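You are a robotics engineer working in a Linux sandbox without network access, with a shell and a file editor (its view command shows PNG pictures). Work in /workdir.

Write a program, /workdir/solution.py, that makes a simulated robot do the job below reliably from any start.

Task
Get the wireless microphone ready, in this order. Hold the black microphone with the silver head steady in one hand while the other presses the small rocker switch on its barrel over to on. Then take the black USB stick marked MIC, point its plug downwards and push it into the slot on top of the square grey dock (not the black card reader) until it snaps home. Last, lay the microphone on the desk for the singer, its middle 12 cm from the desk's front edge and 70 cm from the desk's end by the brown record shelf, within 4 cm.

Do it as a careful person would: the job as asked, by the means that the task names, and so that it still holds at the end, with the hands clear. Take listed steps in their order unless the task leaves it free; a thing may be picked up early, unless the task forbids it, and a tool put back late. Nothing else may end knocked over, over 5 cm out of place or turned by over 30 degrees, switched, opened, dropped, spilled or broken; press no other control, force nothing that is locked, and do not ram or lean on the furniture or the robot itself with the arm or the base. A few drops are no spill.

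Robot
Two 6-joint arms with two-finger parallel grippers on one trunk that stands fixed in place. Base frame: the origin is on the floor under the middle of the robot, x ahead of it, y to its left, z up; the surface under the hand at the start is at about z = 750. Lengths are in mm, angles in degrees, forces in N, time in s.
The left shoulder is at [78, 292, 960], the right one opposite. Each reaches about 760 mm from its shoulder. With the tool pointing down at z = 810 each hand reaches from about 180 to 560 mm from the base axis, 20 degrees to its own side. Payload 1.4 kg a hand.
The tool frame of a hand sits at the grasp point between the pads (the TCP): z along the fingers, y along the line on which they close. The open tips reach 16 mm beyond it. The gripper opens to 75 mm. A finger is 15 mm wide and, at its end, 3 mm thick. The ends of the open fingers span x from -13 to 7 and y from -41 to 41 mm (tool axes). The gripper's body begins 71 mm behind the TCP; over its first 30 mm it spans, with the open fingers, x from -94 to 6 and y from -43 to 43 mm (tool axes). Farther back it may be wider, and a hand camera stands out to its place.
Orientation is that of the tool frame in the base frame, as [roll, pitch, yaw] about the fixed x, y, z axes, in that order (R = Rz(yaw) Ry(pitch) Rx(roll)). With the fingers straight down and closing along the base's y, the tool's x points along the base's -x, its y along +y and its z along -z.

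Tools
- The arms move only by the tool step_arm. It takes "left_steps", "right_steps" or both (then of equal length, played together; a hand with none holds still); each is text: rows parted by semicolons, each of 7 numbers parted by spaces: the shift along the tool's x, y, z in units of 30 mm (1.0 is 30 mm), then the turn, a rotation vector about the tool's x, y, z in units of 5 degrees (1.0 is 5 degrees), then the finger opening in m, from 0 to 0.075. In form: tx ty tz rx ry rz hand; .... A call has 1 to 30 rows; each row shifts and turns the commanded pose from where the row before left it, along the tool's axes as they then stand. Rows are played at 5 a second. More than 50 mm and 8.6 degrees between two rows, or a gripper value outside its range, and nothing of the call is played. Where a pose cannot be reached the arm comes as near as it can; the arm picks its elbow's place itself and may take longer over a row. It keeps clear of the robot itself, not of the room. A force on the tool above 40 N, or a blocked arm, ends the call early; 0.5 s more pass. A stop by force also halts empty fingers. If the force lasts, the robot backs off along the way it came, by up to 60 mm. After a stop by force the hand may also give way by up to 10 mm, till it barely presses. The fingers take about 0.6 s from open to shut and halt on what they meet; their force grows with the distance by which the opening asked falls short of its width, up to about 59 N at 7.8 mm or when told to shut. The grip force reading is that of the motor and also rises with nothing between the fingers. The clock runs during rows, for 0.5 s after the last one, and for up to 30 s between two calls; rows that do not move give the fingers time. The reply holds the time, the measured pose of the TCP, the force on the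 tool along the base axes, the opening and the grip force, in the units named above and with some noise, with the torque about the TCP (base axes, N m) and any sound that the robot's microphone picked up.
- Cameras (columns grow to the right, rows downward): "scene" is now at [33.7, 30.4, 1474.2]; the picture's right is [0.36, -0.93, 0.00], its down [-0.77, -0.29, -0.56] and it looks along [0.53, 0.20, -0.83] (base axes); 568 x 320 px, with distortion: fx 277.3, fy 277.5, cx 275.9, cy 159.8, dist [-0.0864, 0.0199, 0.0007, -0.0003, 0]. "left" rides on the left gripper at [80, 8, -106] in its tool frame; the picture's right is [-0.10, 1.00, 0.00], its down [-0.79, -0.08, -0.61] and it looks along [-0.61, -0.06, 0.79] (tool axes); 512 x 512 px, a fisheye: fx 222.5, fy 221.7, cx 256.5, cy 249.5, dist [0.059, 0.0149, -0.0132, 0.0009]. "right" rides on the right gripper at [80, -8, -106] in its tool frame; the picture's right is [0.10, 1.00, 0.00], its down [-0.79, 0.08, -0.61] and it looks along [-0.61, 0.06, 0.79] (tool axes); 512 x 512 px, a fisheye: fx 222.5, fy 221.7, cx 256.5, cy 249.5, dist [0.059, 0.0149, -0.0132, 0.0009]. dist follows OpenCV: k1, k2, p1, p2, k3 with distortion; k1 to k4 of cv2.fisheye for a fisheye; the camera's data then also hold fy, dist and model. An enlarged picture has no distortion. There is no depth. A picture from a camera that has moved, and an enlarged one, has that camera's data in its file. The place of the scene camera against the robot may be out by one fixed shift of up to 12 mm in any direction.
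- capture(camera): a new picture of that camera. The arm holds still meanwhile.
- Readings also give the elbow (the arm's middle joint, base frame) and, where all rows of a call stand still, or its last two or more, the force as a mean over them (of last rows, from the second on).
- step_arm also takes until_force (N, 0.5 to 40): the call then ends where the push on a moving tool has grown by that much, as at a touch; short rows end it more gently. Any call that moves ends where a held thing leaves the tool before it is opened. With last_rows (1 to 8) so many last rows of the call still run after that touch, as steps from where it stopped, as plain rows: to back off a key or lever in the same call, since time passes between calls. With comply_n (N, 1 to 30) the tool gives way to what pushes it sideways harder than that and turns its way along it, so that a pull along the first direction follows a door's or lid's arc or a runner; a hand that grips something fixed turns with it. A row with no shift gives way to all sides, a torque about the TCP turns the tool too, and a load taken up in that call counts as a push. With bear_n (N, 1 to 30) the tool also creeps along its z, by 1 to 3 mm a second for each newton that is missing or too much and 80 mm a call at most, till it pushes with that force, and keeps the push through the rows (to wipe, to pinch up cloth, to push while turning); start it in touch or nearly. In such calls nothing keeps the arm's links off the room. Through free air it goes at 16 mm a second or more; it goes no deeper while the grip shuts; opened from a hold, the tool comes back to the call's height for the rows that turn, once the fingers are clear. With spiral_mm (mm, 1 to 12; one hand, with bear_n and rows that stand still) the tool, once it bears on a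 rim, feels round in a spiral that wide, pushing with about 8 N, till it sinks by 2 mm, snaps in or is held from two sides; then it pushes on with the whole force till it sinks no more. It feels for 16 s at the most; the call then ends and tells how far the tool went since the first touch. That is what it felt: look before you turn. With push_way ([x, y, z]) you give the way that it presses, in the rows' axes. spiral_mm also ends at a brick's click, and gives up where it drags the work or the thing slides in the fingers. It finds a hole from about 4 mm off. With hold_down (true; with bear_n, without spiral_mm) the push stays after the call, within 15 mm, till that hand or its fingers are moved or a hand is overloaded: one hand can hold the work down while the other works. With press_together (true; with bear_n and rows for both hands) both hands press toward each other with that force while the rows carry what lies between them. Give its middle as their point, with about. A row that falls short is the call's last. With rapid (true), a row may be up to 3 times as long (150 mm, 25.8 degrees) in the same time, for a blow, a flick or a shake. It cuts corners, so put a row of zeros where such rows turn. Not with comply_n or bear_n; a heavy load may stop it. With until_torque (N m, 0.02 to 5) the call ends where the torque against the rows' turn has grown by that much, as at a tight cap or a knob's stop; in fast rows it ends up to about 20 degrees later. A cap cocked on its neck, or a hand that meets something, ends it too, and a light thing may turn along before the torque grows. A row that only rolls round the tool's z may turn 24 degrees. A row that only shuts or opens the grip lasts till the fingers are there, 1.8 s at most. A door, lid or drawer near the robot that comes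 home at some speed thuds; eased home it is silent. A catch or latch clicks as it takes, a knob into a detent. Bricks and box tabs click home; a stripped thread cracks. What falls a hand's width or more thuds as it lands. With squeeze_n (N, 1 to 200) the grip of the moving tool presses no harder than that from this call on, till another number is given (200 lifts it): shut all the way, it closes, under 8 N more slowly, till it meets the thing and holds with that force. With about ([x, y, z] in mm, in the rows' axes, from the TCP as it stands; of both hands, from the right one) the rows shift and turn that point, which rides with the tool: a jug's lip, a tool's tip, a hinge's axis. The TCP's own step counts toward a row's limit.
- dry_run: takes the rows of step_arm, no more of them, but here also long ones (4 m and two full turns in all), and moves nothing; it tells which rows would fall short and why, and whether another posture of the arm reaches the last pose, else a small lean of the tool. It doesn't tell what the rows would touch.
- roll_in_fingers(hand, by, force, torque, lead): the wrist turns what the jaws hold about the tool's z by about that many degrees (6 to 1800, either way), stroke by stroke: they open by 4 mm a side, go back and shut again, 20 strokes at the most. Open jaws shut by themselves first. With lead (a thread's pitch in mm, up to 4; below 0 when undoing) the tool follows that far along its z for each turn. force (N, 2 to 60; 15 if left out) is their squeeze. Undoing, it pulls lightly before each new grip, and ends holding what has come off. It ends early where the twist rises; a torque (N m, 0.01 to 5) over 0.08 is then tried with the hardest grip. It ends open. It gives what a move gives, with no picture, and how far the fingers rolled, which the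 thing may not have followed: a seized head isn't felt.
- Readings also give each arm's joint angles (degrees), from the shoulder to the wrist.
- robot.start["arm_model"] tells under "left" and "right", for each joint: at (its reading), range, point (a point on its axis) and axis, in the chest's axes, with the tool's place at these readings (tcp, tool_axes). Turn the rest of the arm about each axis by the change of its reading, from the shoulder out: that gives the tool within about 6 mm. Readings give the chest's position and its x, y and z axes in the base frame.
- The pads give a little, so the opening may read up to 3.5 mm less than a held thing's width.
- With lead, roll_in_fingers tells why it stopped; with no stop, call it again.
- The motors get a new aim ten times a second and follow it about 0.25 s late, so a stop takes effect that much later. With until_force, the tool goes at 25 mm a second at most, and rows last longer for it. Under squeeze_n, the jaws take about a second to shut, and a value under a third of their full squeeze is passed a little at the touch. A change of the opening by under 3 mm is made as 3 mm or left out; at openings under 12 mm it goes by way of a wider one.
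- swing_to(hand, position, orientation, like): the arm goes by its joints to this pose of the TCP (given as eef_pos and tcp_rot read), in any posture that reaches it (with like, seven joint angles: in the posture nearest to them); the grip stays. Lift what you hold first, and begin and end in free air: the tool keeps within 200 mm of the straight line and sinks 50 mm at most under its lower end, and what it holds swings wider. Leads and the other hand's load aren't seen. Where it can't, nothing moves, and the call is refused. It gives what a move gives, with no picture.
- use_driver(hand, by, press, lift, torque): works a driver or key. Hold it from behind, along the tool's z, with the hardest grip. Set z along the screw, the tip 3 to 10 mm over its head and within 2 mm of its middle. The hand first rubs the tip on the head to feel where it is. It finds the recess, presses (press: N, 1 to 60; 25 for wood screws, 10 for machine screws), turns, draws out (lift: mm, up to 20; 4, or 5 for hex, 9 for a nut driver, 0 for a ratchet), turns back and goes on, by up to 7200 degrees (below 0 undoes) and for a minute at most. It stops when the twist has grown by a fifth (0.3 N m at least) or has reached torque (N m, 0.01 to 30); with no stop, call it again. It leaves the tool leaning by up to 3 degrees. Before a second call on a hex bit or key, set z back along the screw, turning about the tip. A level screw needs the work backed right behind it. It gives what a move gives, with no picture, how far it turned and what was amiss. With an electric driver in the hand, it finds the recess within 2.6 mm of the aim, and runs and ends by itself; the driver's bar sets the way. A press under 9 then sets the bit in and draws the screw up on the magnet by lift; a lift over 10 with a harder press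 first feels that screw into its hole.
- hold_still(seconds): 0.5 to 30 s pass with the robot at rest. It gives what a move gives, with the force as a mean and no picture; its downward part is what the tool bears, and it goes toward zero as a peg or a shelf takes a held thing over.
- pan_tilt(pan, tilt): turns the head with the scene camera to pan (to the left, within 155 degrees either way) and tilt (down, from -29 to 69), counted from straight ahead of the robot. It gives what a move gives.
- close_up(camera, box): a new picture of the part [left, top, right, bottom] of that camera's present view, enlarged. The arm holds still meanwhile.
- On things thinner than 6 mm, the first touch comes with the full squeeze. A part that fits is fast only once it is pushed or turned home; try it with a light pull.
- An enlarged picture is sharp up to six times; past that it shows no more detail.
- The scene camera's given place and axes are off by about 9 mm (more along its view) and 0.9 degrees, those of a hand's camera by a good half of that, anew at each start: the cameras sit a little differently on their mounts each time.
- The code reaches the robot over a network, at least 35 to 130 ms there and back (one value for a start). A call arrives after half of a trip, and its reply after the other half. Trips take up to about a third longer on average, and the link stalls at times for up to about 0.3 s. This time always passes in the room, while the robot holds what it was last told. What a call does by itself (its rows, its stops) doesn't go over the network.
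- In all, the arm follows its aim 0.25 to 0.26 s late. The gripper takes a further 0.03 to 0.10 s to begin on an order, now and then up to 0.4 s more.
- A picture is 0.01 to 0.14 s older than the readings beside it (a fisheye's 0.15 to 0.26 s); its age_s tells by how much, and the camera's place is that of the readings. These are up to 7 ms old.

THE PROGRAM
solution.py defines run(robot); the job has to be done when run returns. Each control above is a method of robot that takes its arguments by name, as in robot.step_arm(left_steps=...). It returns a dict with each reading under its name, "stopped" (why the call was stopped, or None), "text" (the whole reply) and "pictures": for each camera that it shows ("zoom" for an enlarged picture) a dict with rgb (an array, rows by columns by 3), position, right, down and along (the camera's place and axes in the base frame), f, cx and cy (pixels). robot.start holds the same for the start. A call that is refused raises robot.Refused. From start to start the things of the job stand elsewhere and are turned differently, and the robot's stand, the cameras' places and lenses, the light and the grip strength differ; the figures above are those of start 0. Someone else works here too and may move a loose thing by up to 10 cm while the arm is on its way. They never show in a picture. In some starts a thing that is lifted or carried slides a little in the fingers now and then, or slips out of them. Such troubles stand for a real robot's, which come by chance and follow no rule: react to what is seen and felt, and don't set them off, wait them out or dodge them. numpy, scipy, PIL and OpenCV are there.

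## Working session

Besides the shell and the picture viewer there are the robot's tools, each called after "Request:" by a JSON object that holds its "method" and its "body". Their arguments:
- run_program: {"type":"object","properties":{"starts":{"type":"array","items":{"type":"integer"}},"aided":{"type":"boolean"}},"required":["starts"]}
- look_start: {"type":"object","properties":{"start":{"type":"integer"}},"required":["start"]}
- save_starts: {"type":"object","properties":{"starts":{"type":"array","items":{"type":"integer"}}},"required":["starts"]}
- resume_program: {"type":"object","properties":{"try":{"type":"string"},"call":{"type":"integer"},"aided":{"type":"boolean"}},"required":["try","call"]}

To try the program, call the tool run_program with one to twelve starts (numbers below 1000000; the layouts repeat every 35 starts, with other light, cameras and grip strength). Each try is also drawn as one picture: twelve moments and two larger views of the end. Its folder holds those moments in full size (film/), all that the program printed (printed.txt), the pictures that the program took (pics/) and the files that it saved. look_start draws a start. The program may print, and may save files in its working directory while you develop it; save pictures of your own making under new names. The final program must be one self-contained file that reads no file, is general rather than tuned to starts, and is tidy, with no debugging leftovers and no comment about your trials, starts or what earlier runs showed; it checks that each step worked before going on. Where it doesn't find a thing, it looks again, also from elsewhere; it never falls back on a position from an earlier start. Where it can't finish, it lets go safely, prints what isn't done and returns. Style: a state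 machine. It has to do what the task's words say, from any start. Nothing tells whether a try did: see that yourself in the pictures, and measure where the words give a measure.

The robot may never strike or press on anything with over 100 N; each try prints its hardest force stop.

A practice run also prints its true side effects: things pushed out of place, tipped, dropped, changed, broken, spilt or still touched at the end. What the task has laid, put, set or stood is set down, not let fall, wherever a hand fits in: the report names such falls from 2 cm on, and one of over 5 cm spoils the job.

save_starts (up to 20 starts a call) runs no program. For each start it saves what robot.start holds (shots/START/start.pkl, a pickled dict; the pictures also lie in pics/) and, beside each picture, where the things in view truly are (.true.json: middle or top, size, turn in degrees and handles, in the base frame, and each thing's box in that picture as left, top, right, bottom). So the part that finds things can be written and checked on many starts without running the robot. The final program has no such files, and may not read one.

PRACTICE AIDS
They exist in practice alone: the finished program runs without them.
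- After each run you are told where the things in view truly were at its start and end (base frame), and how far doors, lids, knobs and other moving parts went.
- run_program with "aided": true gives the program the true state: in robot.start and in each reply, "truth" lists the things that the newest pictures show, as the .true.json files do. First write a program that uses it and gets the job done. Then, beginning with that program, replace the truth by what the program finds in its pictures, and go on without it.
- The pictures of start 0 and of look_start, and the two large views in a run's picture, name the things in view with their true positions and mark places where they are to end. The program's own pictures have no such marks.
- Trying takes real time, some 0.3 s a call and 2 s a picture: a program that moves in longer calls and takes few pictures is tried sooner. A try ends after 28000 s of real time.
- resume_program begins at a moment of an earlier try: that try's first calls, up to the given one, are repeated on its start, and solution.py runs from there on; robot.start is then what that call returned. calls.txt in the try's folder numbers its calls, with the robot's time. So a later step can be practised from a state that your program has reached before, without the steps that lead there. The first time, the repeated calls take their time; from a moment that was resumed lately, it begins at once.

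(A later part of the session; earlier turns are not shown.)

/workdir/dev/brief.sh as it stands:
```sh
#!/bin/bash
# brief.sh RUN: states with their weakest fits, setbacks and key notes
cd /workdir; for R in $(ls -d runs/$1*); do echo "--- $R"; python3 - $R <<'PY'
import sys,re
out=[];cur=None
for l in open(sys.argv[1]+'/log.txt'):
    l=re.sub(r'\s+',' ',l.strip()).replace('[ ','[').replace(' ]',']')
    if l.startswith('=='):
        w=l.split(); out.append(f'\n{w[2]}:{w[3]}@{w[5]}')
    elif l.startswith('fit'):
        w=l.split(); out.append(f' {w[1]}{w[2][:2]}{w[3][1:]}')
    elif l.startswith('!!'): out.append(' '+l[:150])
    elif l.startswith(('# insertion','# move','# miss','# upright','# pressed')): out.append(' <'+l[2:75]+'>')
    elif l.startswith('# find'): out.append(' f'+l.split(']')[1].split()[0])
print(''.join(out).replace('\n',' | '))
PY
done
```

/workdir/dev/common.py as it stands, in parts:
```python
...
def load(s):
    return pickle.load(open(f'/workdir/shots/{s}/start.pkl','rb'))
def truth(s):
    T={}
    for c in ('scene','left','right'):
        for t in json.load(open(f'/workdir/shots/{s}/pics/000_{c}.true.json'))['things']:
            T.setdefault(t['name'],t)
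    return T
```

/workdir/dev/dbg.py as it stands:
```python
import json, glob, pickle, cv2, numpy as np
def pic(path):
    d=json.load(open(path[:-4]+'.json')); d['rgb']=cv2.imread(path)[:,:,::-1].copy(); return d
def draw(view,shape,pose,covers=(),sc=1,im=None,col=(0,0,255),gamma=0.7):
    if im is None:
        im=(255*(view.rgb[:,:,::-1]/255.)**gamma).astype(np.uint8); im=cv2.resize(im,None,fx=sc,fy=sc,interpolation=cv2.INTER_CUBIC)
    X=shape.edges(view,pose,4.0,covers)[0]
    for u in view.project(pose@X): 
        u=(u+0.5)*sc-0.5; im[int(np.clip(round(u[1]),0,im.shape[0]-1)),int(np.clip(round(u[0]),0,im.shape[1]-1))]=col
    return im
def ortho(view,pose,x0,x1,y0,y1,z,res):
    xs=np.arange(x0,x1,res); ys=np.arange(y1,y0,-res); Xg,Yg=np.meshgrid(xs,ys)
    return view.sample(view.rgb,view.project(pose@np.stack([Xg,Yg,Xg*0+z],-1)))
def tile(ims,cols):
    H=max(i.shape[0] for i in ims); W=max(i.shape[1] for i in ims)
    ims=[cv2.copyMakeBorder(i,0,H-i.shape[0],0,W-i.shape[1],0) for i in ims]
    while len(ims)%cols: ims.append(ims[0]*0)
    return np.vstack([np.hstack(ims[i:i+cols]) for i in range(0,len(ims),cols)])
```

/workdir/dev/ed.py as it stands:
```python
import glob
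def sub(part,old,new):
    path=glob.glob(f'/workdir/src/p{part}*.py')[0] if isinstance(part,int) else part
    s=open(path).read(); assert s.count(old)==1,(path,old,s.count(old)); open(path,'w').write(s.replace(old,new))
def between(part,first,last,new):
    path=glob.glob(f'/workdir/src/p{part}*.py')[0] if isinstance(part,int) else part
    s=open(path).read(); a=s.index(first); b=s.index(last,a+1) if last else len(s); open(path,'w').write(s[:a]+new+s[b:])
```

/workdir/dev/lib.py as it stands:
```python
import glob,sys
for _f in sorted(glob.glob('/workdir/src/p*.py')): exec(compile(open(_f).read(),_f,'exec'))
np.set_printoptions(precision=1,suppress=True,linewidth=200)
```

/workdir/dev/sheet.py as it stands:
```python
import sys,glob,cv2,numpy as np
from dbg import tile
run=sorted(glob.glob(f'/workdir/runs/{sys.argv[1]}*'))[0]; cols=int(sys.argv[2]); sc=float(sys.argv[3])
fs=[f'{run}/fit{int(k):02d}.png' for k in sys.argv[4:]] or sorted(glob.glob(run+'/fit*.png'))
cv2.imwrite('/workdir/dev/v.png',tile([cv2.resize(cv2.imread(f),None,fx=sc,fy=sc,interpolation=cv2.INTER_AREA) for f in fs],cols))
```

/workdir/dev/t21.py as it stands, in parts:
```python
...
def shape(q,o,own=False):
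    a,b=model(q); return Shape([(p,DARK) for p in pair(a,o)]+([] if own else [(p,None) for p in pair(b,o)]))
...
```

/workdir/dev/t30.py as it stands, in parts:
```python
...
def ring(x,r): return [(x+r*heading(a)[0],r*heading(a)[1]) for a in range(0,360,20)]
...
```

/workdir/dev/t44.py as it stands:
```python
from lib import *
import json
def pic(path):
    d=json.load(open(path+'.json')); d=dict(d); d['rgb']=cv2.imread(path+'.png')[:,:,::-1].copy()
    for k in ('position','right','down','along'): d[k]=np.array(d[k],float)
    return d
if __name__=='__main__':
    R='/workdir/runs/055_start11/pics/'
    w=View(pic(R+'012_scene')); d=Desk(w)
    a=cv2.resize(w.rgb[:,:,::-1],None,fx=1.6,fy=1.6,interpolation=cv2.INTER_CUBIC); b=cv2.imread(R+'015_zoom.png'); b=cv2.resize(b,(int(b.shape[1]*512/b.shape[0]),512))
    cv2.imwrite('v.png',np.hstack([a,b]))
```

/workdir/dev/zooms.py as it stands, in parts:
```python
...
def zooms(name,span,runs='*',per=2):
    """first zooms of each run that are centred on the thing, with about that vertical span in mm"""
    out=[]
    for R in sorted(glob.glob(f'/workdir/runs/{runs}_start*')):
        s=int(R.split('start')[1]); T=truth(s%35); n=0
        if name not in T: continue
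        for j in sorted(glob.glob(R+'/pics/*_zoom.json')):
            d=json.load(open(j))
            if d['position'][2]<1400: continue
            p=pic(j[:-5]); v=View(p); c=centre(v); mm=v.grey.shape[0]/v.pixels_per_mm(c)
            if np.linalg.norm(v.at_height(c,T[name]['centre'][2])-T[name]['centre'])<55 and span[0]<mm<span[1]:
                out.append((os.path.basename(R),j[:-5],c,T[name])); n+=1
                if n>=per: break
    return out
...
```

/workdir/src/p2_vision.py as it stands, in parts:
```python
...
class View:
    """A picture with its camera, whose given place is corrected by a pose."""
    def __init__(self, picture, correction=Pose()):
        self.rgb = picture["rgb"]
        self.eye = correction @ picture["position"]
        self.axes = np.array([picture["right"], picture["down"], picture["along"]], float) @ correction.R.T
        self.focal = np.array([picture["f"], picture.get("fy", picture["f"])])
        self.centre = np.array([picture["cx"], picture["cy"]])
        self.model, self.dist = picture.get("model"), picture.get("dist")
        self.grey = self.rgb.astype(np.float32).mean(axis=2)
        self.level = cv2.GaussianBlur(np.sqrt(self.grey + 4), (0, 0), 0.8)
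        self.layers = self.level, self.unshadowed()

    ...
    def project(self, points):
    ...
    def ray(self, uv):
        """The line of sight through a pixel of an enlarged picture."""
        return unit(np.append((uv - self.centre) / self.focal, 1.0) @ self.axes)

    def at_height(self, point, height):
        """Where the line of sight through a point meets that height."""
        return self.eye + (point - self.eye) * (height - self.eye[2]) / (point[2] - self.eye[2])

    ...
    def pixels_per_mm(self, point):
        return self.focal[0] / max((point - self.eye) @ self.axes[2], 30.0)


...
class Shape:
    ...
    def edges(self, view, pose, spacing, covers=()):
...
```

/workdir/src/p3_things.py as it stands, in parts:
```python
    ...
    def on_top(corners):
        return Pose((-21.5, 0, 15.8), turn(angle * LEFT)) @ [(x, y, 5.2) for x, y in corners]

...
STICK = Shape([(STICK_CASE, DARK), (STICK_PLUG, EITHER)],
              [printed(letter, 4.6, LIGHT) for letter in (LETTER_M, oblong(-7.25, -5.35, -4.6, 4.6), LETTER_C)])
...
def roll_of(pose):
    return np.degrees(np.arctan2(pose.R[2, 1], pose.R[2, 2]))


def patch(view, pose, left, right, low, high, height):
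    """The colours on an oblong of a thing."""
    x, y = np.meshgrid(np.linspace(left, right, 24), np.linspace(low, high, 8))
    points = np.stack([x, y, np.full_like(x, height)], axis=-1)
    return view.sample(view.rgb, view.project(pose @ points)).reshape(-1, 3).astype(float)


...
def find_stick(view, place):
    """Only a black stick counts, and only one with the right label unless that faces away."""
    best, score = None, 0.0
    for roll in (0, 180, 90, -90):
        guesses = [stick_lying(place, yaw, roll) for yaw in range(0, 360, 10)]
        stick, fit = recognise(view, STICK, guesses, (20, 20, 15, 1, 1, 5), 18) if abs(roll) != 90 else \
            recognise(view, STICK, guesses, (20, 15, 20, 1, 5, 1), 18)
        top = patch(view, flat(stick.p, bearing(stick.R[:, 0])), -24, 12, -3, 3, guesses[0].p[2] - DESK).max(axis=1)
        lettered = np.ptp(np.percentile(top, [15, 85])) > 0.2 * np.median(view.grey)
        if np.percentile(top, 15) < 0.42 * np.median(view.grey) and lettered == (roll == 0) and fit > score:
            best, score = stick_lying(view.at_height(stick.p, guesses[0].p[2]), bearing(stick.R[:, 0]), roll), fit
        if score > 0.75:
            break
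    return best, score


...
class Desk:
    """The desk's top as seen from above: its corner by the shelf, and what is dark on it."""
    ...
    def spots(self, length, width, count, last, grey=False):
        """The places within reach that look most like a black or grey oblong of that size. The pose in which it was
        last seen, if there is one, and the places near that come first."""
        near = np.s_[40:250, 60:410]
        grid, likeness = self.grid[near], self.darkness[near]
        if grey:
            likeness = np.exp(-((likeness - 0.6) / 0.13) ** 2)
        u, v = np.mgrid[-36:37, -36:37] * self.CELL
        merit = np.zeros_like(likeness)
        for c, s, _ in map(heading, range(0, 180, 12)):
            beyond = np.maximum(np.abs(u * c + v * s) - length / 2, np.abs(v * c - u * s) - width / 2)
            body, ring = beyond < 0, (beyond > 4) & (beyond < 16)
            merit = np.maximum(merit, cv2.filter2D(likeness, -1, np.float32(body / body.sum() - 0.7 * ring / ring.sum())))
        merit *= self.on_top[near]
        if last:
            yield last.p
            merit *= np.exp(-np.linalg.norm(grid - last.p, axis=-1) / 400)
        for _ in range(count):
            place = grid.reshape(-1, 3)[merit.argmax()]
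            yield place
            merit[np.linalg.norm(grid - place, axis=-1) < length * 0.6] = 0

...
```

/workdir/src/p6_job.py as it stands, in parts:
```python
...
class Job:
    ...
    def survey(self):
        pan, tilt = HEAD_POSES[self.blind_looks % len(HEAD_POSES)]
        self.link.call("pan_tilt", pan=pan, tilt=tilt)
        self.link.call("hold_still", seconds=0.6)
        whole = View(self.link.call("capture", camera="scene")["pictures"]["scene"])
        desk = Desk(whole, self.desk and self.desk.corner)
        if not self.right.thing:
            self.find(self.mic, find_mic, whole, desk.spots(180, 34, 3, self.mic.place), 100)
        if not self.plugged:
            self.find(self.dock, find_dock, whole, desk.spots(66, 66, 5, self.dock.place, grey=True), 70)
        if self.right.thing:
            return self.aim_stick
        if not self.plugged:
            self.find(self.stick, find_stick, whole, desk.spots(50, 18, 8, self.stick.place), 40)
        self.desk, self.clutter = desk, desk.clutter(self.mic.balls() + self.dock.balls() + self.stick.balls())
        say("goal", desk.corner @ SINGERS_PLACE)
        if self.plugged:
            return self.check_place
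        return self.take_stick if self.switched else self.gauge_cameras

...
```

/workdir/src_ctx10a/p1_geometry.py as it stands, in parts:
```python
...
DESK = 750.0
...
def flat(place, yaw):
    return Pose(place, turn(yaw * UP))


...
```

View /workdir/dev/v.png

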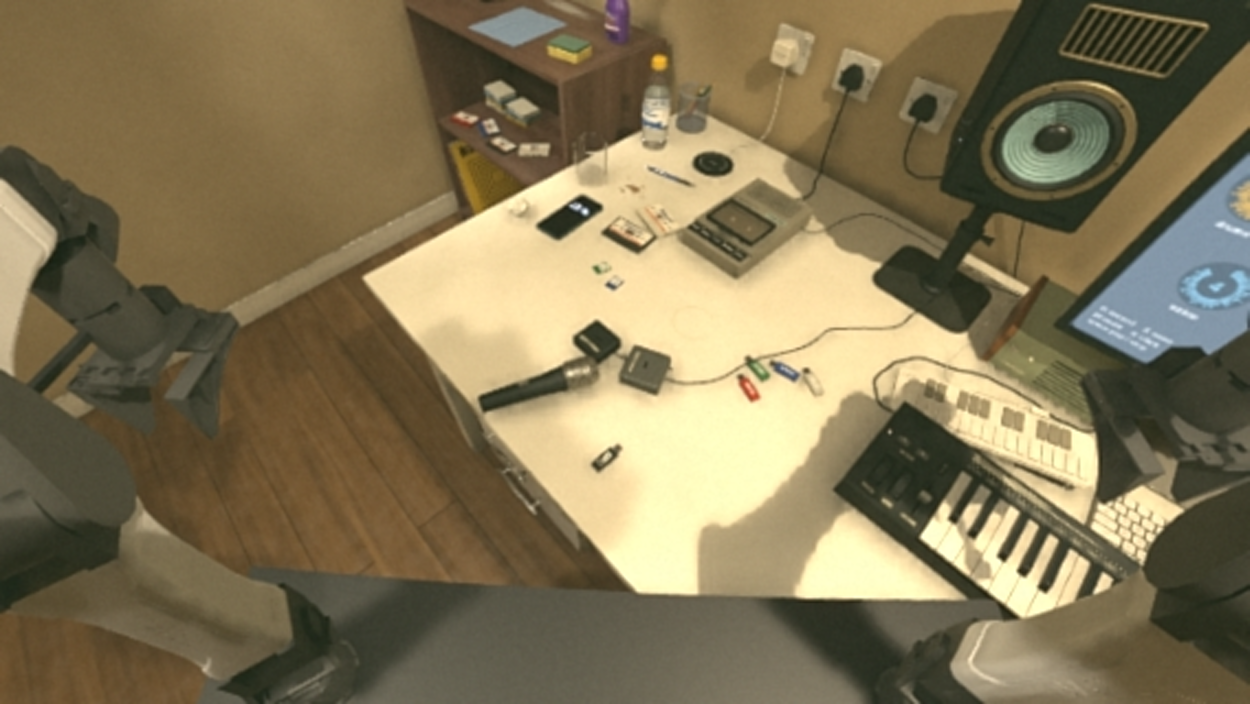

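```bash
cd /workdir/dev && cat > t55.py <<'E'
from t44 import *
from common import truth
import os,pickle
def surveys():
    seen={}
    for R in sorted(glob.glob('/workdir/runs/0[4-9]*_start*')):
        f=sorted(glob.glob(R+'/pics/*_scene.json'))
        if len(f)>1 and os.path.exists(R+'/snap1.pkl') and 'clear_hands' in open(R+'/log.txt').readline(): seen[int(R.split('start')[1])]=f[1][:-5]
    return seen
def merit(desk,length,width,grey,w,far=16,cap=1):
    near=np.s_[40:250,60:410]; grid,likeness=desk.grid[near],np.minimum(desk.darkness[near],cap)
    if grey: likeness=np.exp(-((likeness-0.6)/grey)**2)
    u,v=np.mgrid[-36:37,-36:37]*3.; m=np.zeros_like(likeness)-9
    for c,s,_ in map(heading,range(0,180,12)):
        beyond=np.maximum(np.abs(u*c+v*s)-length/2,np.abs(v*c-u*s)-width/2); body,ring=beyond<0,(beyond>4)&(beyond<far)
        m=np.maximum(m,cv2.filter2D(likeness,-1,np.float32(body/body.sum()-w*ring/ring.sum())))
    return grid,np.where(desk.on_top[near],m,-9)
def rank(grid,m,length,true,tol):
    for k in range(20):
        p=grid.reshape(-1,3)[m.argmax()]
        if np.linalg.norm((p-true)[:2])<tol: return k
        m[np.linalg.norm(grid-p,axis=-1)<length*0.6]=-9
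    return 20
if __name__=='__main__':
    S=surveys(); D={s:(View(pic(p))) for s,p in S.items()}; D={s:(v,Desk(v)) for s,v in D.items()}; print(list(D))
    for name,L,W,tol,opts in (('microphone receiver',50,18,32,[(0,.7,16,1),(0,1.2,16,1),(0,1,16,.6),(0,1.2,16,.6)]),('usb dock',66,66,45,[(.13,.7,16,1),(.13,1.2,16,1),(.18,1.2,22,1)]),('wireless microphone',180,34,60,[(0,.7,16,1),(0,1.2,16,1),(0,1,16,.6)])):
        for o in opts:
            print(name[-8:],o,[rank(*merit(d,L,W,*o),L,v.at_height(np.array(T[name]['centre']),DESK),tol) if name in T else None for s,(v,d) in D.items() for T in [truth(s%35)]])
E
python3 t55.py; sed -n 1,25p common.py
```

```text
[1, 10, 13, 5, 3, 27, 0, 11, 17, 2, 4, 7, 12, 6, 8, 9, 14, 15, 16, 18, 19, 20, 21, 22, 23, 24, 25, 26]
receiver (0, 0.7, 16, 1) [None, None, 0, None, 1, None, None, None, 0, 0, None, 1, None, None, 0, 2, None, 0, None, None, None, 1, None, None, None, 0, None, None]
receiver (0, 1.2, 16, 1) [None, None, 0, None, 0, None, None, None, 0, 0, None, 0, None, None, 0, 0, None, 0, None, None, None, 0, None, None, None, 0, None, None]
receiver (0, 1, 16, 0.6) [None, None, 0, None, 0, None, None, None, 0, 0, None, 0, None, None, 0, 0, None, 0, None, None, None, 0, None, None, None, 0, None, None]
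receiver (0, 1.2, 16, 0.6) [None, None, 0, None, 0, None, None, None, 0, 0, None, 0, None, None, 0, 0, None, 0, None, None, None, 0, None, None, None, 0, None, None]
usb dock (0.13, 0.7, 16, 1) [0, 0, 0, 0, 0, 0, 0, 7, 0, 0, 0, 0, 0, 0, 0, 0, 0, 0, 6, 0, 0, 0, 0, 0, 0, 0, 0, 0]
usb dock (0.13, 1.2, 16, 1) [0, 0, 0, 0, 0, 0, 0, 11, 0, 0, 0, 0, 0, 0, 0, 0, 0, 0, 3, 0, 0, 0, 0, 0, 0, 0, 0, 0]
usb dock (0.18, 1.2, 22, 1) [0, 0, 0, 0, 0, 0, 0, 7, 0, 0, 0, 0, 0, 0, 0, 0, 0, 0, 0, 0, 0, 0, 0, 0, 0, 0, 0, 0]
crophone (0, 0.7, 16, 1) [0, 0, 0, 0, 1, 1, 0, 1, 0, 0, 0, 0, 0, 1, 0, 0, 0, 0, 1, 0, 1, 0, 0, 0, 0, 0, 0, 0]
crophone (0, 1.2, 16, 1) [0, 0, 0, 0, 0, 2, 0, 0, 0, 0, 0, 0, 0, 0, 0, 0, 0, 0, 0, 0, 0, 0, 0, 0, 0, 0, 0, 1]
crophone (0, 1, 16, 0.6) [0, 0, 0, 0, 0, 1, 0, 0, 0, 0, 0, 0, 0, 1, 0, 0, 0, 0, 0, 0, 0, 0, 0, 0, 0, 0, 0, 0]
import pickle, json, numpy as np, cv2
def load(s):
    return pickle.load(open(f'/workdir/shots/{s}/start.pkl','rb'))
def truth(s):
    T={}
    for c in ('scene','left','right'):
        for t in json.load(open(f'/workdir/shots/{s}/pics/000_{c}.true.json'))['things']:
            T.setdefault(t['name'],t)
    return T
```

```bash
cd /workdir/dev && cat > t56.py <<'E'
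from t55 import *
S=surveys(); D={s:(View(pic(p))) for s,p in S.items()}; D={s:(v,Desk(v)) for s,v in D.items()}
def true(s,name):
    T=truth(s%35)
    return np.array(T['wireless microphone']['centre'])+(-112,-115.5,-18) if name=='microphone receiver' else np.array(T[name]['centre'])
for name,L,W,tol,opts in (('microphone receiver',50,18,32,[(0,.7,16,1),(0,1.2,16,1),(0,1,16,.6),(0,1.2,16,.6),(0,1.2,22,.6)]),('usb dock',70,70,45,[(0,1,16,.5),(0,1,22,.6),(0,1,30,.6),(0,1.2,22,.6),(.2,1,30,1)]),('wireless microphone',180,34,60,[(0,1,22,.6),(0,1.2,22,.6),(0,1,30,.6)])):
    for o in opts:
        print(name[-8:],o,*[rank(*merit(d,L,W,*o),L,v.at_height(true(s,name),DESK),tol) for s,(v,d) in D.items()])
E
python3 t56.py
```

```text
receiver (0, 0.7, 16, 1) 0 1 0 0 1 6 0 4 0 0 0 1 5 6 0 2 0 0 20 1 2 1 4 11 0 0 0 5
receiver (0, 1.2, 16, 1) 0 0 0 0 0 0 0 1 0 0 0 0 0 0 0 0 0 0 20 1 0 0 0 1 0 0 0 0
receiver (0, 1, 16, 0.6) 0 0 0 0 0 0 0 1 0 0 0 0 0 0 0 0 0 0 20 1 0 0 0 0 0 0 0 0
receiver (0, 1.2, 16, 0.6) 0 0 0 0 0 0 0 1 0 0 0 0 0 0 0 0 0 0 20 1 0 0 0 0 0 0 0 0
receiver (0, 1.2, 22, 0.6) 0 0 0 0 0 0 0 1 0 0 0 0 0 0 0 0 0 0 20 1 0 0 0 0 0 0 0 0
usb dock (0, 1, 16, 0.5) 1 1 1 3 1 2 1 13 1 0 2 1 2 2 2 3 1 1 1 1 1 1 1 2 2 1 1 1
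usb dock (0, 1, 22, 0.6) 0 1 1 1 0 0 0 14 1 1 1 1 1 1 1 1 0 1 1 1 1 0 0 1 1 1 1 0
usb dock (0, 1, 30, 0.6) 0 0 1 0 0 0 0 12 0 1 0 1 1 1 1 0 0 0 0 0 0 0 0 1 1 0 1 0
usb dock (0, 1.2, 22, 0.6) 0 1 1 1 0 0 0 18 1 1 1 1 2 1 2 1 1 1 1 1 1 0 0 1 2 1 1 0
usb dock (0.2, 1, 30, 1) 0 0 0 0 0 0 0 5 0 0 0 0 0 0 0 0 0 0 0 0 0 0 0 0 0 0 0 0
crophone (0, 1, 22, 0.6) 0 0 0 0 0 1 0 0 0 0 0 0 0 1 0 0 0 0 0 0 0 0 0 0 0 0 0 0
crophone (0, 1.2, 22, 0.6) 0 0 0 0 0 1 0 0 0 0 0 0 0 1 0 0 0 0 0 0 0 0 0 0 0 0 0 1
crophone (0, 1, 30, 0.6) 0 0 0 0 0 1 0 0 0 0 0 0 0 1 0 0 0 0 0 0 0 0 0 0 0 0 0 0
```

```bash
cd /workdir/dev && grep -E "^# find|T rec" ../runs/062_start15/log.txt | head -12 | cut -c1-120; cat > /tmp/ed1.py <<'E'
from ed import *
sub(3,'''        grid, likeness = self.grid[near], self.darkness[near]
        if grey:
            likeness = np.exp(-((likeness - 0.6) / 0.13) ** 2)
        u, v = np.mgrid[-36:37, -36:37] * self.CELL
        merit = np.zeros_like(likeness)
''','''        grid, darkness = self.grid[near], self.darkness[near]
        likeness = np.exp(-((darkness - 0.6) / 0.2) ** 2) if grey else np.minimum(darkness, 0.6)
        u, v = np.mgrid[-40:41, -40:41] * self.CELL
        merit = np.zeros_like(likeness)
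''')
sub(3,'''(beyond > 4) & (beyond < 16)''','''(beyond > 4) & (beyond < 10 + width / 3)''')
sub(3,'''body / body.sum() - 0.7 * ring / ring.sum()''','''body / body.sum() - ring / ring.sum()''')
sub(6,'desk.spots(66, 66, 5,','desk.spots(70, 70, 7,')
E
PYTHONPATH=. python3 /tmp/ed1.py; cat > t57.py <<'E'
from t55 import *
from dbg import tile
R='/workdir/runs/064_start22/pics/'
ims=[]
for j in sorted(glob.glob(R+'*_zoom.json')):
    d=json.load(open(j))
    if d['position'][2]<1400: continue
    v=View(pic(j[:-5])); r=v.ray(np.array(v.grey.shape[::-1])/2); c=v.eye+r*(DESK-v.eye[2])/r[2]
    if v.grey.shape[0]/v.pixels_per_mm(c)>200: continue
    p,s=find_stick(v,c)
    if s>0.68:
        im=v.rgb[...,::-1].copy()
        for u in v.project(p@STICK.edges(v,p,4.0)[0]): cv2.circle(im,tuple(int(x) for x in u),1,(0,0,255),-1)
        cv2.putText(im,f'{s:.2f} {roll_of(p):.0f}',(5,25),0,.8,(255,255,0),2); ims.append(im)
    if len(ims)==6: break
cv2.imwrite('v.png',cv2.resize(tile(ims,3),None,fx=.6,fy=.6))
E
python3 t57.py
```

```text
# find microphone [535. 116. 750.] 0.93 (array([529.3,  97.5, 771.5]), -70, 0)
# find dock [ 628. -115.  750.] 0.89 (array([ 610.9, -112.3,  781.1]), 86, 3)
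# find MIC stick [415. -16. 750.] 0.94 (array([412.5, -19.3, 754.5]), -46, 0)
   T receiver [410, -14, 754] yaw -135.0 tilt 90
# find microphone [541. 116. 750.] 0.92 (array([534.2,  99.5, 771.5]), -71, 0)
# find dock [ 628. -115.  750.] 0.89 (array([ 612.2, -113.8,  779.4]), 89, 3)
# find MIC stick [415. -16. 750.] 0.94 (array([412.5, -19.3, 754.5]), -46, 0)
   T receiver [411, -14, 783] yaw -134.0 tilt 90
   T receiver [603, -106, 857] yaw 87.0 tilt 4
   T receiver [607, -102, 829] yaw 87.0 tilt 2
   T receiver [611, -101, 815] yaw 90.0 tilt 20
   T receiver [612, -101, 807] yaw 90.0 tilt 20Traceback (most recent call last):
  File "/workdir/dev/t57.py", line 16, in <module>
    cv2.imwrite('v.png',cv2.resize(tile(ims,3),None,fx=.6,fy=.6))
                                   ~~~~^^^^^^^
  File "/workdir/dev/dbg.py", line 15, in tile
    H=max(i.shape[0] for i in ims); W=max(i.shape[1] for i in ims)
ValueError: max() iterable argument is empty
```

View /workdir/dev/v.png

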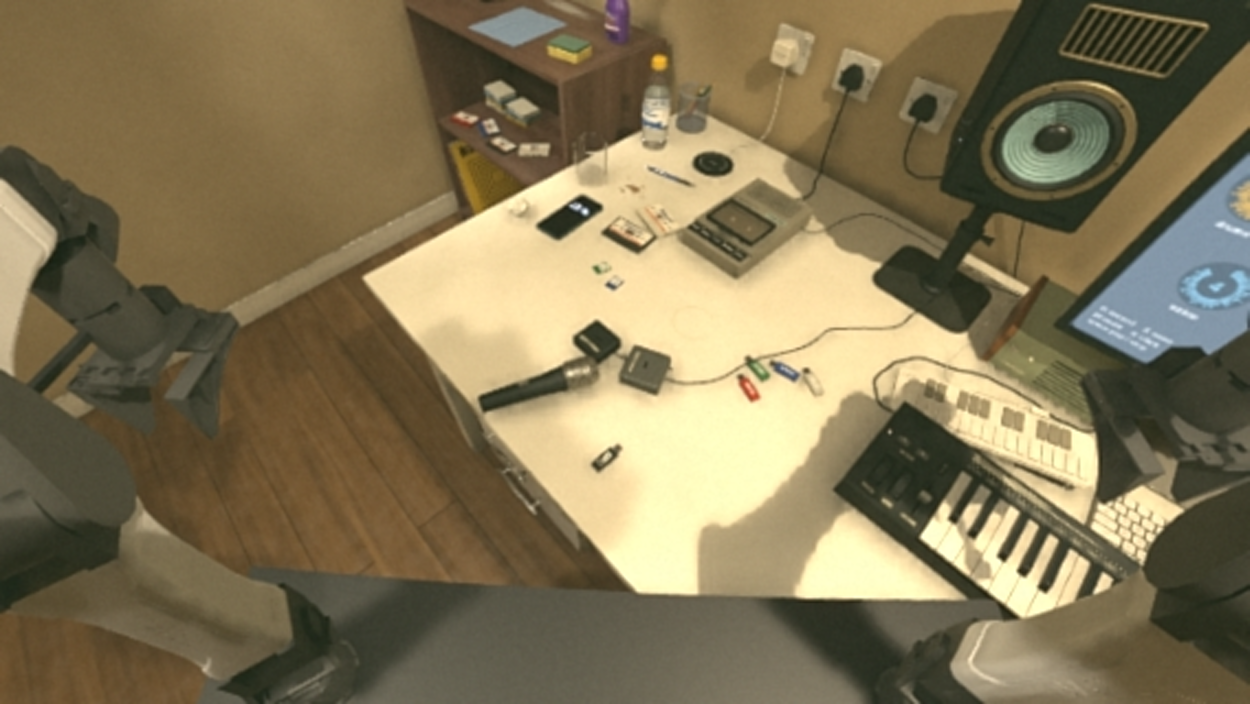

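```bash
cd /workdir/dev && grep -E "^# find|T rec" ../runs/062_start16/log.txt | head -7 | cut -c1-120; sed -i 's/>200: continue/>260: continue/; s/if s>0.68:/if s>0.66:/' t57.py; sed -i 's/    p,s=find_stick(v,c)/    p,s=find_stick(v,c); print(j[-14:],c,round(s,2),end=";")/' t57.py; python3 t57.py 2>&1 | tail -3 | cut -c1-900
```

```text
# find microphone [ 316. -466.  750.] 0.0 (array([ 273.3, -479.9,  771.5]), 51, 0)
# find microphone [601. 173. 750.] 0.86 (array([588.4, 148.8, 771.5]), -67, 0)
# find dock [679. -43. 750.] 0.98 (array([655.9, -44. , 777.9]), -90, 0)
# find MIC stick [736.  59. 750.] 0.58 (array([727.9,  78.3, 754.5]), 130, 180)
# find MIC stick [ 274. -511.  750.] 0.47 (array([ 281.1, -508.2,  754.5]), -128, 180)
# find MIC stick [478.  32. 750.] 0.91 (array([474.6,  30.2, 754.5]), -44, 0)
   T receiver [445, 21, 754] yaw -135.0 tilt 90
/009_zoom.json [482.5 150.6 750. ] 0.61;/010_zoom.json [535.9 -33.2 750. ] 0.0;/011_zoom.json [ 227.  -450.1  750. ] 0.49;/013_zoom.json [847.   -3.9 750. ] 0.73;/014_zoom.json [468.1 216.7 750. ] 0.0;/016_zoom.json [615.4  46.6 750. ] 0.6;/017_zoom.json [ 247.6 -426.1  750. ] 0.52;/019_zoom.json [ 785.2 -504.8  750. ] 0.0;/020_zoom.json [ 314.7 -507.6  750. ] 0.0;/022_zoom.json [ 268.7 -402.6  750. ] 0.54;/059_zoom.json [487.4 142.  750. ] 0.39;/060_zoom.json [542.7 -35.  750. ] 0.48;/061_zoom.json [847.   -3.9 750. ] 0.71;/063_zoom.json [847.   -3.9 750. ] 0.73;/064_zoom.json [617.8  46.8 750. ] 0.61;/066_zoom.json [571.9  36.3 750. ] 0.77;/067_zoom.json [606.4  75.8 750. ] 0.71;/069_zoom.json [573.   67.5 750. ] 0.75;
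```

View /workdir/dev/v.png

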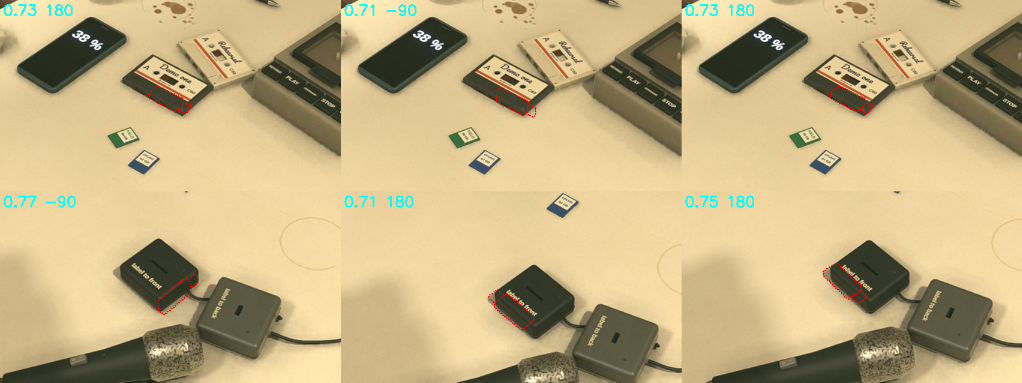

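```bash
cd /workdir/dev && cat > /tmp/ed1.py <<'E'
from ed import *
sub(3,'''    """Only a black stick counts, and only one with the right label unless that faces away."""''','''    """Only a black stick counts. It shows the right label, or that faces away and its outline fits all the better."""''')
sub(3,'''        top = patch(view, flat(stick.p''','''        fit -= 0.12 if roll else 0
        top = patch(view, flat(stick.p''')
E
PYTHONPATH=. python3 /tmp/ed1.py; cd ..; sed -n '/snap 11 /,/snap 13 /p' runs/064_start25/log.txt | cut -c1-200; dev/brief.sh 064_start25 | cut -c1450-2900; cd dev; python3 sheet.py 064_start25 3 0.7 21 22 27 28 31 32
```

```text
== snap 11 hand_over call 115 t 216.1
   T receiver [409, 2, 833] yaw -13.0 tilt 63
116 220.6 l n16  [423.5, 29.2, 826.2] [-150.7, -49.1, -124.3] F[2.3, -0.1, -1.8] o17.7/60.1 
117 221.7 l n3  [422.9, 30.1, 825.7] [-151.0, -49.0, -124.1] F[-0.1, -0.8, -0.6] o17.7/60.1 
   fit 21 stick 0.61 [-1.6 -6.8  3.2] [ 8.4 -1.8  2.8]
   fit 22 stick 0.97 [  1.6 -11.   -8.3] [28.6 -6.1  9.1]
120 229.3 r n30  [603.3, -386.7, 853.8] [178.1, 63.5, -165.4] F[1.1, -2.9, 3.7] o54.1/0.1 ['stops so far: 1, the hardest at 50 N', 'stopped in row 25 (right hand): the force on the tool passed its lim
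!! hand_over: a move fell short: stopped in row 25 (right hand): the force on the tool passed its limit at 50 N (the readings are from after the stop); the commanded pose is now the measured one
== snap 12 recover call 120 t 229.3
121 231.0 r n5  [603.5, -387.1, 854.9] [177.1, 63.9, -166.3] F[-1.5, -2.8, 5.9] o75.0/0.1 ['stops so far: 1, the hardest at 50 N']
122 232.8 r n6  [584.1, -388.0, 907.5] [178.7, 67.6, -162.7] F[4.7, -0.9, -1.3] o75.0/0.1 ['stops so far: 1, the hardest at 50 N']
123 238.2 r n24  [231.4, -504.1, 1010.5] [179.5, 4.1, -177.7] F[-1.0, 1.5, -2.4] o75.0/0.1 ['stops so far: 1, the hardest at 50 N']
124 239.5 r n4  [231.5, -506.0, 1007.3] [179.1, 3.4, -177.8] F[-3.4, 1.4, -2.2] o75.0/0.0 ['stops so far: 1, the hardest at 50 N']
125 240.9 r n4  [228.6, -507.3, 1006.9] [179.6, 2.0, -178.8] F[-2.3, 0.6, -2.8] o75.0/0.0 ['stops so far: 1, the hardest at 50 N']
126 242.2 r n4  [226.7, -510.0, 1006.3] [-179.9, 1.2, -178.6] F[-2.5, 1.4, -2.7] o75.0/0.0 ['stops so far: 1, the hardest at 50 N']
127 243.6 r n4  [228.4, -511.4, 1009.8] [-179.7, 1.3, -178.6] F[-2.6, 2.0, -1.8] o75.0/0.0 ['stops so far: 1, the hardest at 50 N']
   T receiver [408, 3, 844] yaw -13.0 tilt 63
128 245.2 l n5  [422.0, 30.6, 837.2] [-151.0, -48.9, -124.2] F[1.8, -0.3, -2.7] o17.7/60.0 ['stops so far: 1, the hardest at 50 N']
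   T receiver [403, -44, 769] yaw -68.0 tilt 122
129 248.8 l n15  [411.0, -22.4, 789.1] [-175.5, 6.3, -159.7] F[-2.9, 2.2, 3.4] o17.7/59.7 ['stops so far: 1, the hardest at 50 N']
130 250.1 l n4  [410.6, -22.5, 789.2] [-175.7, 6.4, -159.9] F[2.3, -0.4, 5.8] o17.7/60.4 ['stops so far: 1, the hardest at 50 N']
131 251.5 l n4  [409.8, -21.3, 789.2] [-176.4, 6.3, -160.1] F[-0.9, 0.9, 6.3] o17.7/60.7 ['stops so far: 1, the hardest at 50 N']
132 252.8 l n4  [409.0, -20.2, 788.9] [-176.7, 6.4, -160.2] F[2.2, -2.1, 7.2] o17.7/60.3 ['stops so far: 1, the hardest at 50 N']
133 254.2 l n4  [408.3, -19.4, 788.8] [-176.5, 6.6, -160.4] F[0.3, 0.7, 6.4] o17.7/60.3 ['stops so far: 1, the hardest at 50 N']
134 255.9 l n6  [408.5, -19.1, 788.8] [-176.8, 6.6, -160.5] F[-0.5, 0.6, 7.2] o17.7/59.9 ['stops so far: 1, the hardest at 50 N']
135 257.7 l n6  [408.1, -18.4, 788.8] [-176.9, 6.7, -160.6] F[3.9, -3.1, 7.3] o17.7/60.7 ['stops so far: 1, the hardest at 50 N']
136 260.4 l n11  [408.3, -18.7, 788.5] [-176.9, 7.0, -161.0] F[1.0, -0.5, 11.4] o17.7/59.7 ['stops so far: 1, the hardest at 50 N']
137 263.2 l n11  [408.7, -17.5, 787.3] [-177.0, 7.1, -160.7] F[2.1, -3.2, 10.3] o17.7/60.5 ['stops so far: 1, the hardest at 50 N']
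138 264.8 l n5  [408.4, -19.7, 787.3] [-176.6, 6.7, -160.6] F[-5.8, 5.0, 7.1] o17.7/60.0 ['stops so far: 1, the hardest at 50 N']
   T receiver [403, -42, 754] yaw -71.0 tilt 90
139 266.3 l n5  [403.4, -14.3, 775.2] [-178.2, 5.7, -160.7] F[0.3, 0.3, 2.0] o21.7/0.2 ['stops so far: 1, the hardest at 50 N']
140 268.1 l n5  [402.7, -12.4, 771.7] [-178.8, 5.8, -160.7] F[-0.3, 0.3, 2.0] o39.8/0.2 ['stops so far: 1, the hardest at 50 N']
141 270.0 l n7  [402.1, -11.1, 838.8] [-179.4, 5.5, -160.8] F[0.6, -1.1, -1.7] o39.7/0.1 ['stops so far: 1, the hardest at 50 N']
142 275.2 l n23  [252.1, 469.4, 1032.9] [179.3, 0.1, 180.0] F[2.3, 0.2, 0.7] o39.7/0.0 ['stops so far: 1, the hardest at 50 N']
== snap 13 survey call 142 t 275.2

43 !! hand_over: the left hand does not see the right fingers where it should be | 22:recover@241 | 23:survey@258 f0.92 f0.92 f0.94 | 24:take_stick@264 <insertion 17.5 180 40 room 6.161856726175105> <move stick 17.040701450203258 left (array([-25.4, 27.5, 0.]), array([0. ,> 33st.84 34st.85 | 25:survey@285 f0.9 f0.92 f0.95 | 26:take_stick@291 <insertion 17.5 180 40 room 18.546636381212576> 35st.87 36st.92 | 27:hand_over@306 37st.95 38ot.57 39ot.39 40ot.40 41ot.48 42ot.40 43ot.27 44ot.54 !! hand_over: the left hand does not see the right fingers where it should be | 28:recover@325 | 29:survey@342 f0.92 f0.92 f0.96 | 30:take_stick@348 <insertion 17.5 180 40 room 12.58016282392918> 45st.92 46st.90 | 31:hand_over@361 47st.95 48ot.39 !! hand_over: the left hand does not see the right fingers where it should be | 32:recover@370 | 33:survey@387 f0.89 f0.92 f0.95 | 34:take_stick@393 <insertion 17.5 180 40 room 7.047433711911981> <move stick 17.01855603909485 right (array([-32.2, 19.8, 0.]), array([0. ,> 49st.96 50st.87 | 35:survey@435 f0.92 f0.92 f0.94 | 36:take_stick@441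 <insertion 17.5 180 40 room 19.6796891482097> 51st.91 52st.93 | 37:hand_over@452 53st.95 54ot.76 55ot.45 56ot.41 57ot.58 58ot.54 59ot.41 60ot.59 61ot.52 !! hand_over: a move fell short: stopped in row 1 (right hand): the held thing left the tool; the commanded pose is now the measured one | 38:give_up@477
```

View /workdir/dev/v.png

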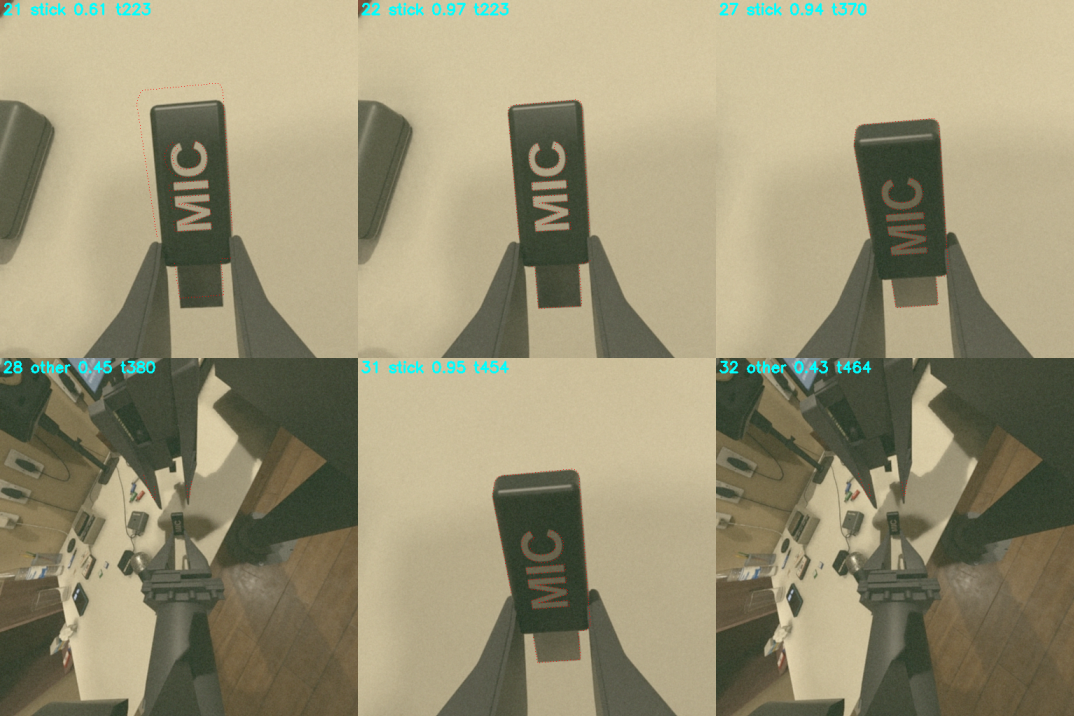

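```bash
cd /workdir && grep -n close_up runs/064_start25/calls.txt | sed -n '38,46p' | cut -c1-150; python3 - <<'E'
import json,glob,re,numpy as np
R='runs/064_start25'
calls=[l for l in open(R+'/calls.txt') if 'close_up' in l]
z=sorted(glob.glob(R+'/pics/*_zoom.json'))
print(len(calls),len(z))
for c,j in zip(calls,z):
    d=json.load(open(j))
    if d['position'][2]<1400 and d['f']<480: print(c.strip()[:110],round(d['f']),round(d['cx']),round(d['cy']))
E
```

```text
182:182 353.4 s close_up
192:192 370.3 s close_up
197:197 380.5 s close_up
217:217 419.2 s close_up
218:218 421.4 s close_up
219:219 425.7 s close_up
222:222 433.1 s close_up
225:225 436.9 s close_up
236:236 454.5 s close_up
87 87
13 28.2 s close_up 478 265 246
17 39.1 s close_up 473 252 248
21 50.1 s close_up 119 256 256
24 54.2 s close_up 409 303 537
35 78.0 s close_up 281 337 463
37 80.8 s close_up 455 284 477
41 86.4 s close_up 471 378 384
57 101.7 s close_up 452 379 429
80 153.2 s close_up 402 263 536
107 203.5 s close_up 458 269 504
152 299.4 s close_up 414 262 541
179 349.5 s close_up 477 282 497
197 380.5 s close_up 119 256 256
222 433.1 s close_up 465 271 500
241 464.6 s close_up 119 256 256
267 521.8 s close_up 410 278 533
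294 570.0 s close_up 480 266 497
315 603.4 s close_up 119 256 256
319 607.1 s close_up 410 289 529
325 613.3 s close_up 473 291 461
351 667.3 s close_up 478 276 497
370 699.3 s close_up 119 256 256
444 828.9 s close_up 467 275 502
461 858.8 s close_up 119 256 256
466 863.6 s close_up 427 283 544
```

```bash
cd /workdir && cat > solution.py <<'E'
def run(robot):
    out=[]
    for box in ([128,0,384,256],[128,20,384,276],[128,40,384,296],[128,128,384,384],[60,0,316,256],[60,40,316,296],[156,0,356,200],[146,0,366,220],[146,20,366,240],[80,20,300,240],[0,128,256,384],[128,256,384,512],[200,0,300,100],[138,10,374,246]):
        z=robot.close_up(camera="left",box=box)["pictures"]["zoom"]
        out.append(f"{box} f{z['f']:.0f} c {z['cx']:.0f} {z['cy']:.0f}")
    print("; ".join(out))
E
```

```text
(no output)
```

Request:
{"method": "run_program", "body": {"starts": [0], "aided": true}}

```text
start 0: the program ran to its end; ended at 1 s after 14 calls; force stops 0; side effects: none; picture: runs/065_start0/film.png
truly, at the start (base frame, mm): wireless microphone middle [557.0, 137.0, 772.0], turned -135.0 degrees; microphone switch middle [552.0, 159.0, 787.0], turned to -10.0 degrees (shut -10.0, open 10.0); usb dock middle [638.0, -63.0, 766.0], turned 92.0 degrees; desk front top [173.0, -315.0, 750.0], turned -135.0 degrees; pitch wheel middle [417.0, -368.0, 790.0], turned to -0.0 degrees (shut -40.0, open 40.0); modulation wheel middle [396.0, -389.0, 790.0], turned to -0.0 degrees (shut 0.0, open 80.0); volume slider middle [374.0, -412.0, 813.0], slid to 22.0 (shut 0.0, open 44.0); octave down button middle [461.0, -409.0, 807.0], slid to -0.0 (shut 0.0, open 2.0); octave up button middle [440.0, -431.0, 807.0], slid to -0.0 (shut 0.0, open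 2.0); first octave c key middle [358.0, -442.0, 799.0], turned to -0.0 degrees (shut 0.0, open 3.0); midi keyboard power switch middle [418.0, -454.0, 808.0], turned to 10.0 degrees (shut -10.0, open 10.0); first octave d key middle [341.0, -462.0, 799.0], turned to -0.0 degrees (shut 0.0, open 3.0); first octave c sharp key middle [373.0, -473.0, 804.0], turned to -0.0 degrees (shut 0.0, open 3.0); first octave e key middle [322.0, -480.0, 799.0], turned to -0.0 degrees (shut 0.0, open 3.0); first octave d sharp key middle [353.0, -494.0, 804.0], turned to -0.0 degrees (shut 0.0, open 3.0); first octave f key middle [307.0, -493.0, 799.0], turned to -0.0 degrees (shut 0.0, open 3.0)
truly, at the end (base frame, mm): wireless microphone middle [557.0, 137.0, 772.0], turned -135.0 degrees; microphone switch middle [552.0, 159.0, 787.0], turned to -10.0 degrees (shut -10.0, open 10.0); usb dock middle [638.0, -63.0, 766.0], turned 92.0 degrees; desk front top [173.0, -315.0, 750.0], turned -135.0 degrees; pitch wheel middle [417.0, -368.0, 790.0], turned to -0.0 degrees (shut -40.0, open 40.0); modulation wheel middle [396.0, -389.0, 790.0], turned to -0.0 degrees (shut 0.0, open 80.0); volume slider middle [374.0, -412.0, 813.0], slid to 22.0 (shut 0.0, open 44.0); octave down button middle [461.0, -409.0, 807.0], slid to -0.0 (shut 0.0, open 2.0); octave up button middle [440.0, -431.0, 807.0], slid to -0.0 (shut 0.0, open 2.0); first octave c key middle [358.0, -442.0, 799.0], turned to -0.0 degrees (shut 0.0, open 3.0); midi keyboard power switch middle [418.0, -454.0, 808.0], turned to 10.0 degrees (shut -10.0, open 10.0); first octave d key middle [341.0, -462.0, 799.0], turned to -0.0 degrees (shut 0.0, open 3.0); first octave c sharp key middle [373.0, -473.0, 804.0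], turned to -0.0 degrees (shut 0.0, open 3.0); first octave e key middle [322.0, -480.0, 799.0], turned to -0.0 degrees (shut 0.0, open 3.0); first octave d sharp key middle [353.0, -494.0, 804.0], turned to -0.0 degrees (shut 0.0, open 3.0); first octave f key middle [307.0, -493.0, 799.0], turned to -0.0 degrees (shut 0.0, open 3.0)
truly, parts that move: microphone switch turns from -10 (shut) to 10 (open) degrees: -10 at the start, -10 to -10 on the way, -10 at the end; pitch wheel turns from -40 (shut) to 40 (open) degrees: -0 at the start, -0 to -0 on the way, -0 at the end; modulation wheel turns from 0 (shut) to 80 (open) degrees: -0 at the start, -0 to -0 on the way, -0 at the end; volume slider slides from 0 (shut) to 44 (open) mm: 22 at the start, 22 to 22 on the way, 22 at the end; octave down button slides from 0 (shut) to 2 (open) mm: -0 at the start, -0 to -0 on the way, -0 at the end; octave up button slides from 0 (shut) to 2 (open) mm: -0 at the start, -0 to -0 on the way, -0 at the end; first octave c key turns from 0 (shut) to 3 (open) degrees: -0 at the start, -0 to -0 on the way, -0 at the end; midi keyboard power switch turns from -10 (shut) to 10 (open) degrees: 10 at the start, 10 to 10 on the way, 10 at the end
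[128, 0, 384, 256] f119 c 256 256; [128, 20, 384, 276] f265 c 257 469; [128, 40, 384, 296] f290 c 257 432; [128, 128, 384, 384] f359 c 257 240; [60, 0, 316, 256] f199 c 426 426; [60, 40, 316, 296] f204 c 437 437; [156, 0, 356, 200] f119 c 256 256; [146, 0, 366, 220] f119 c 256 256; [146, 20, 366, 240] f316 c 257 525; [80, 20, 300, 240] f211 c 452 452; [0, 128, 256, 384] f119 c 256 256; [128, 256, 384, 512] f119 c 256 256; [200, 0, 300, 100] f488 c 280 888; [138, 10, 374, 246] f168 c 360 360
```

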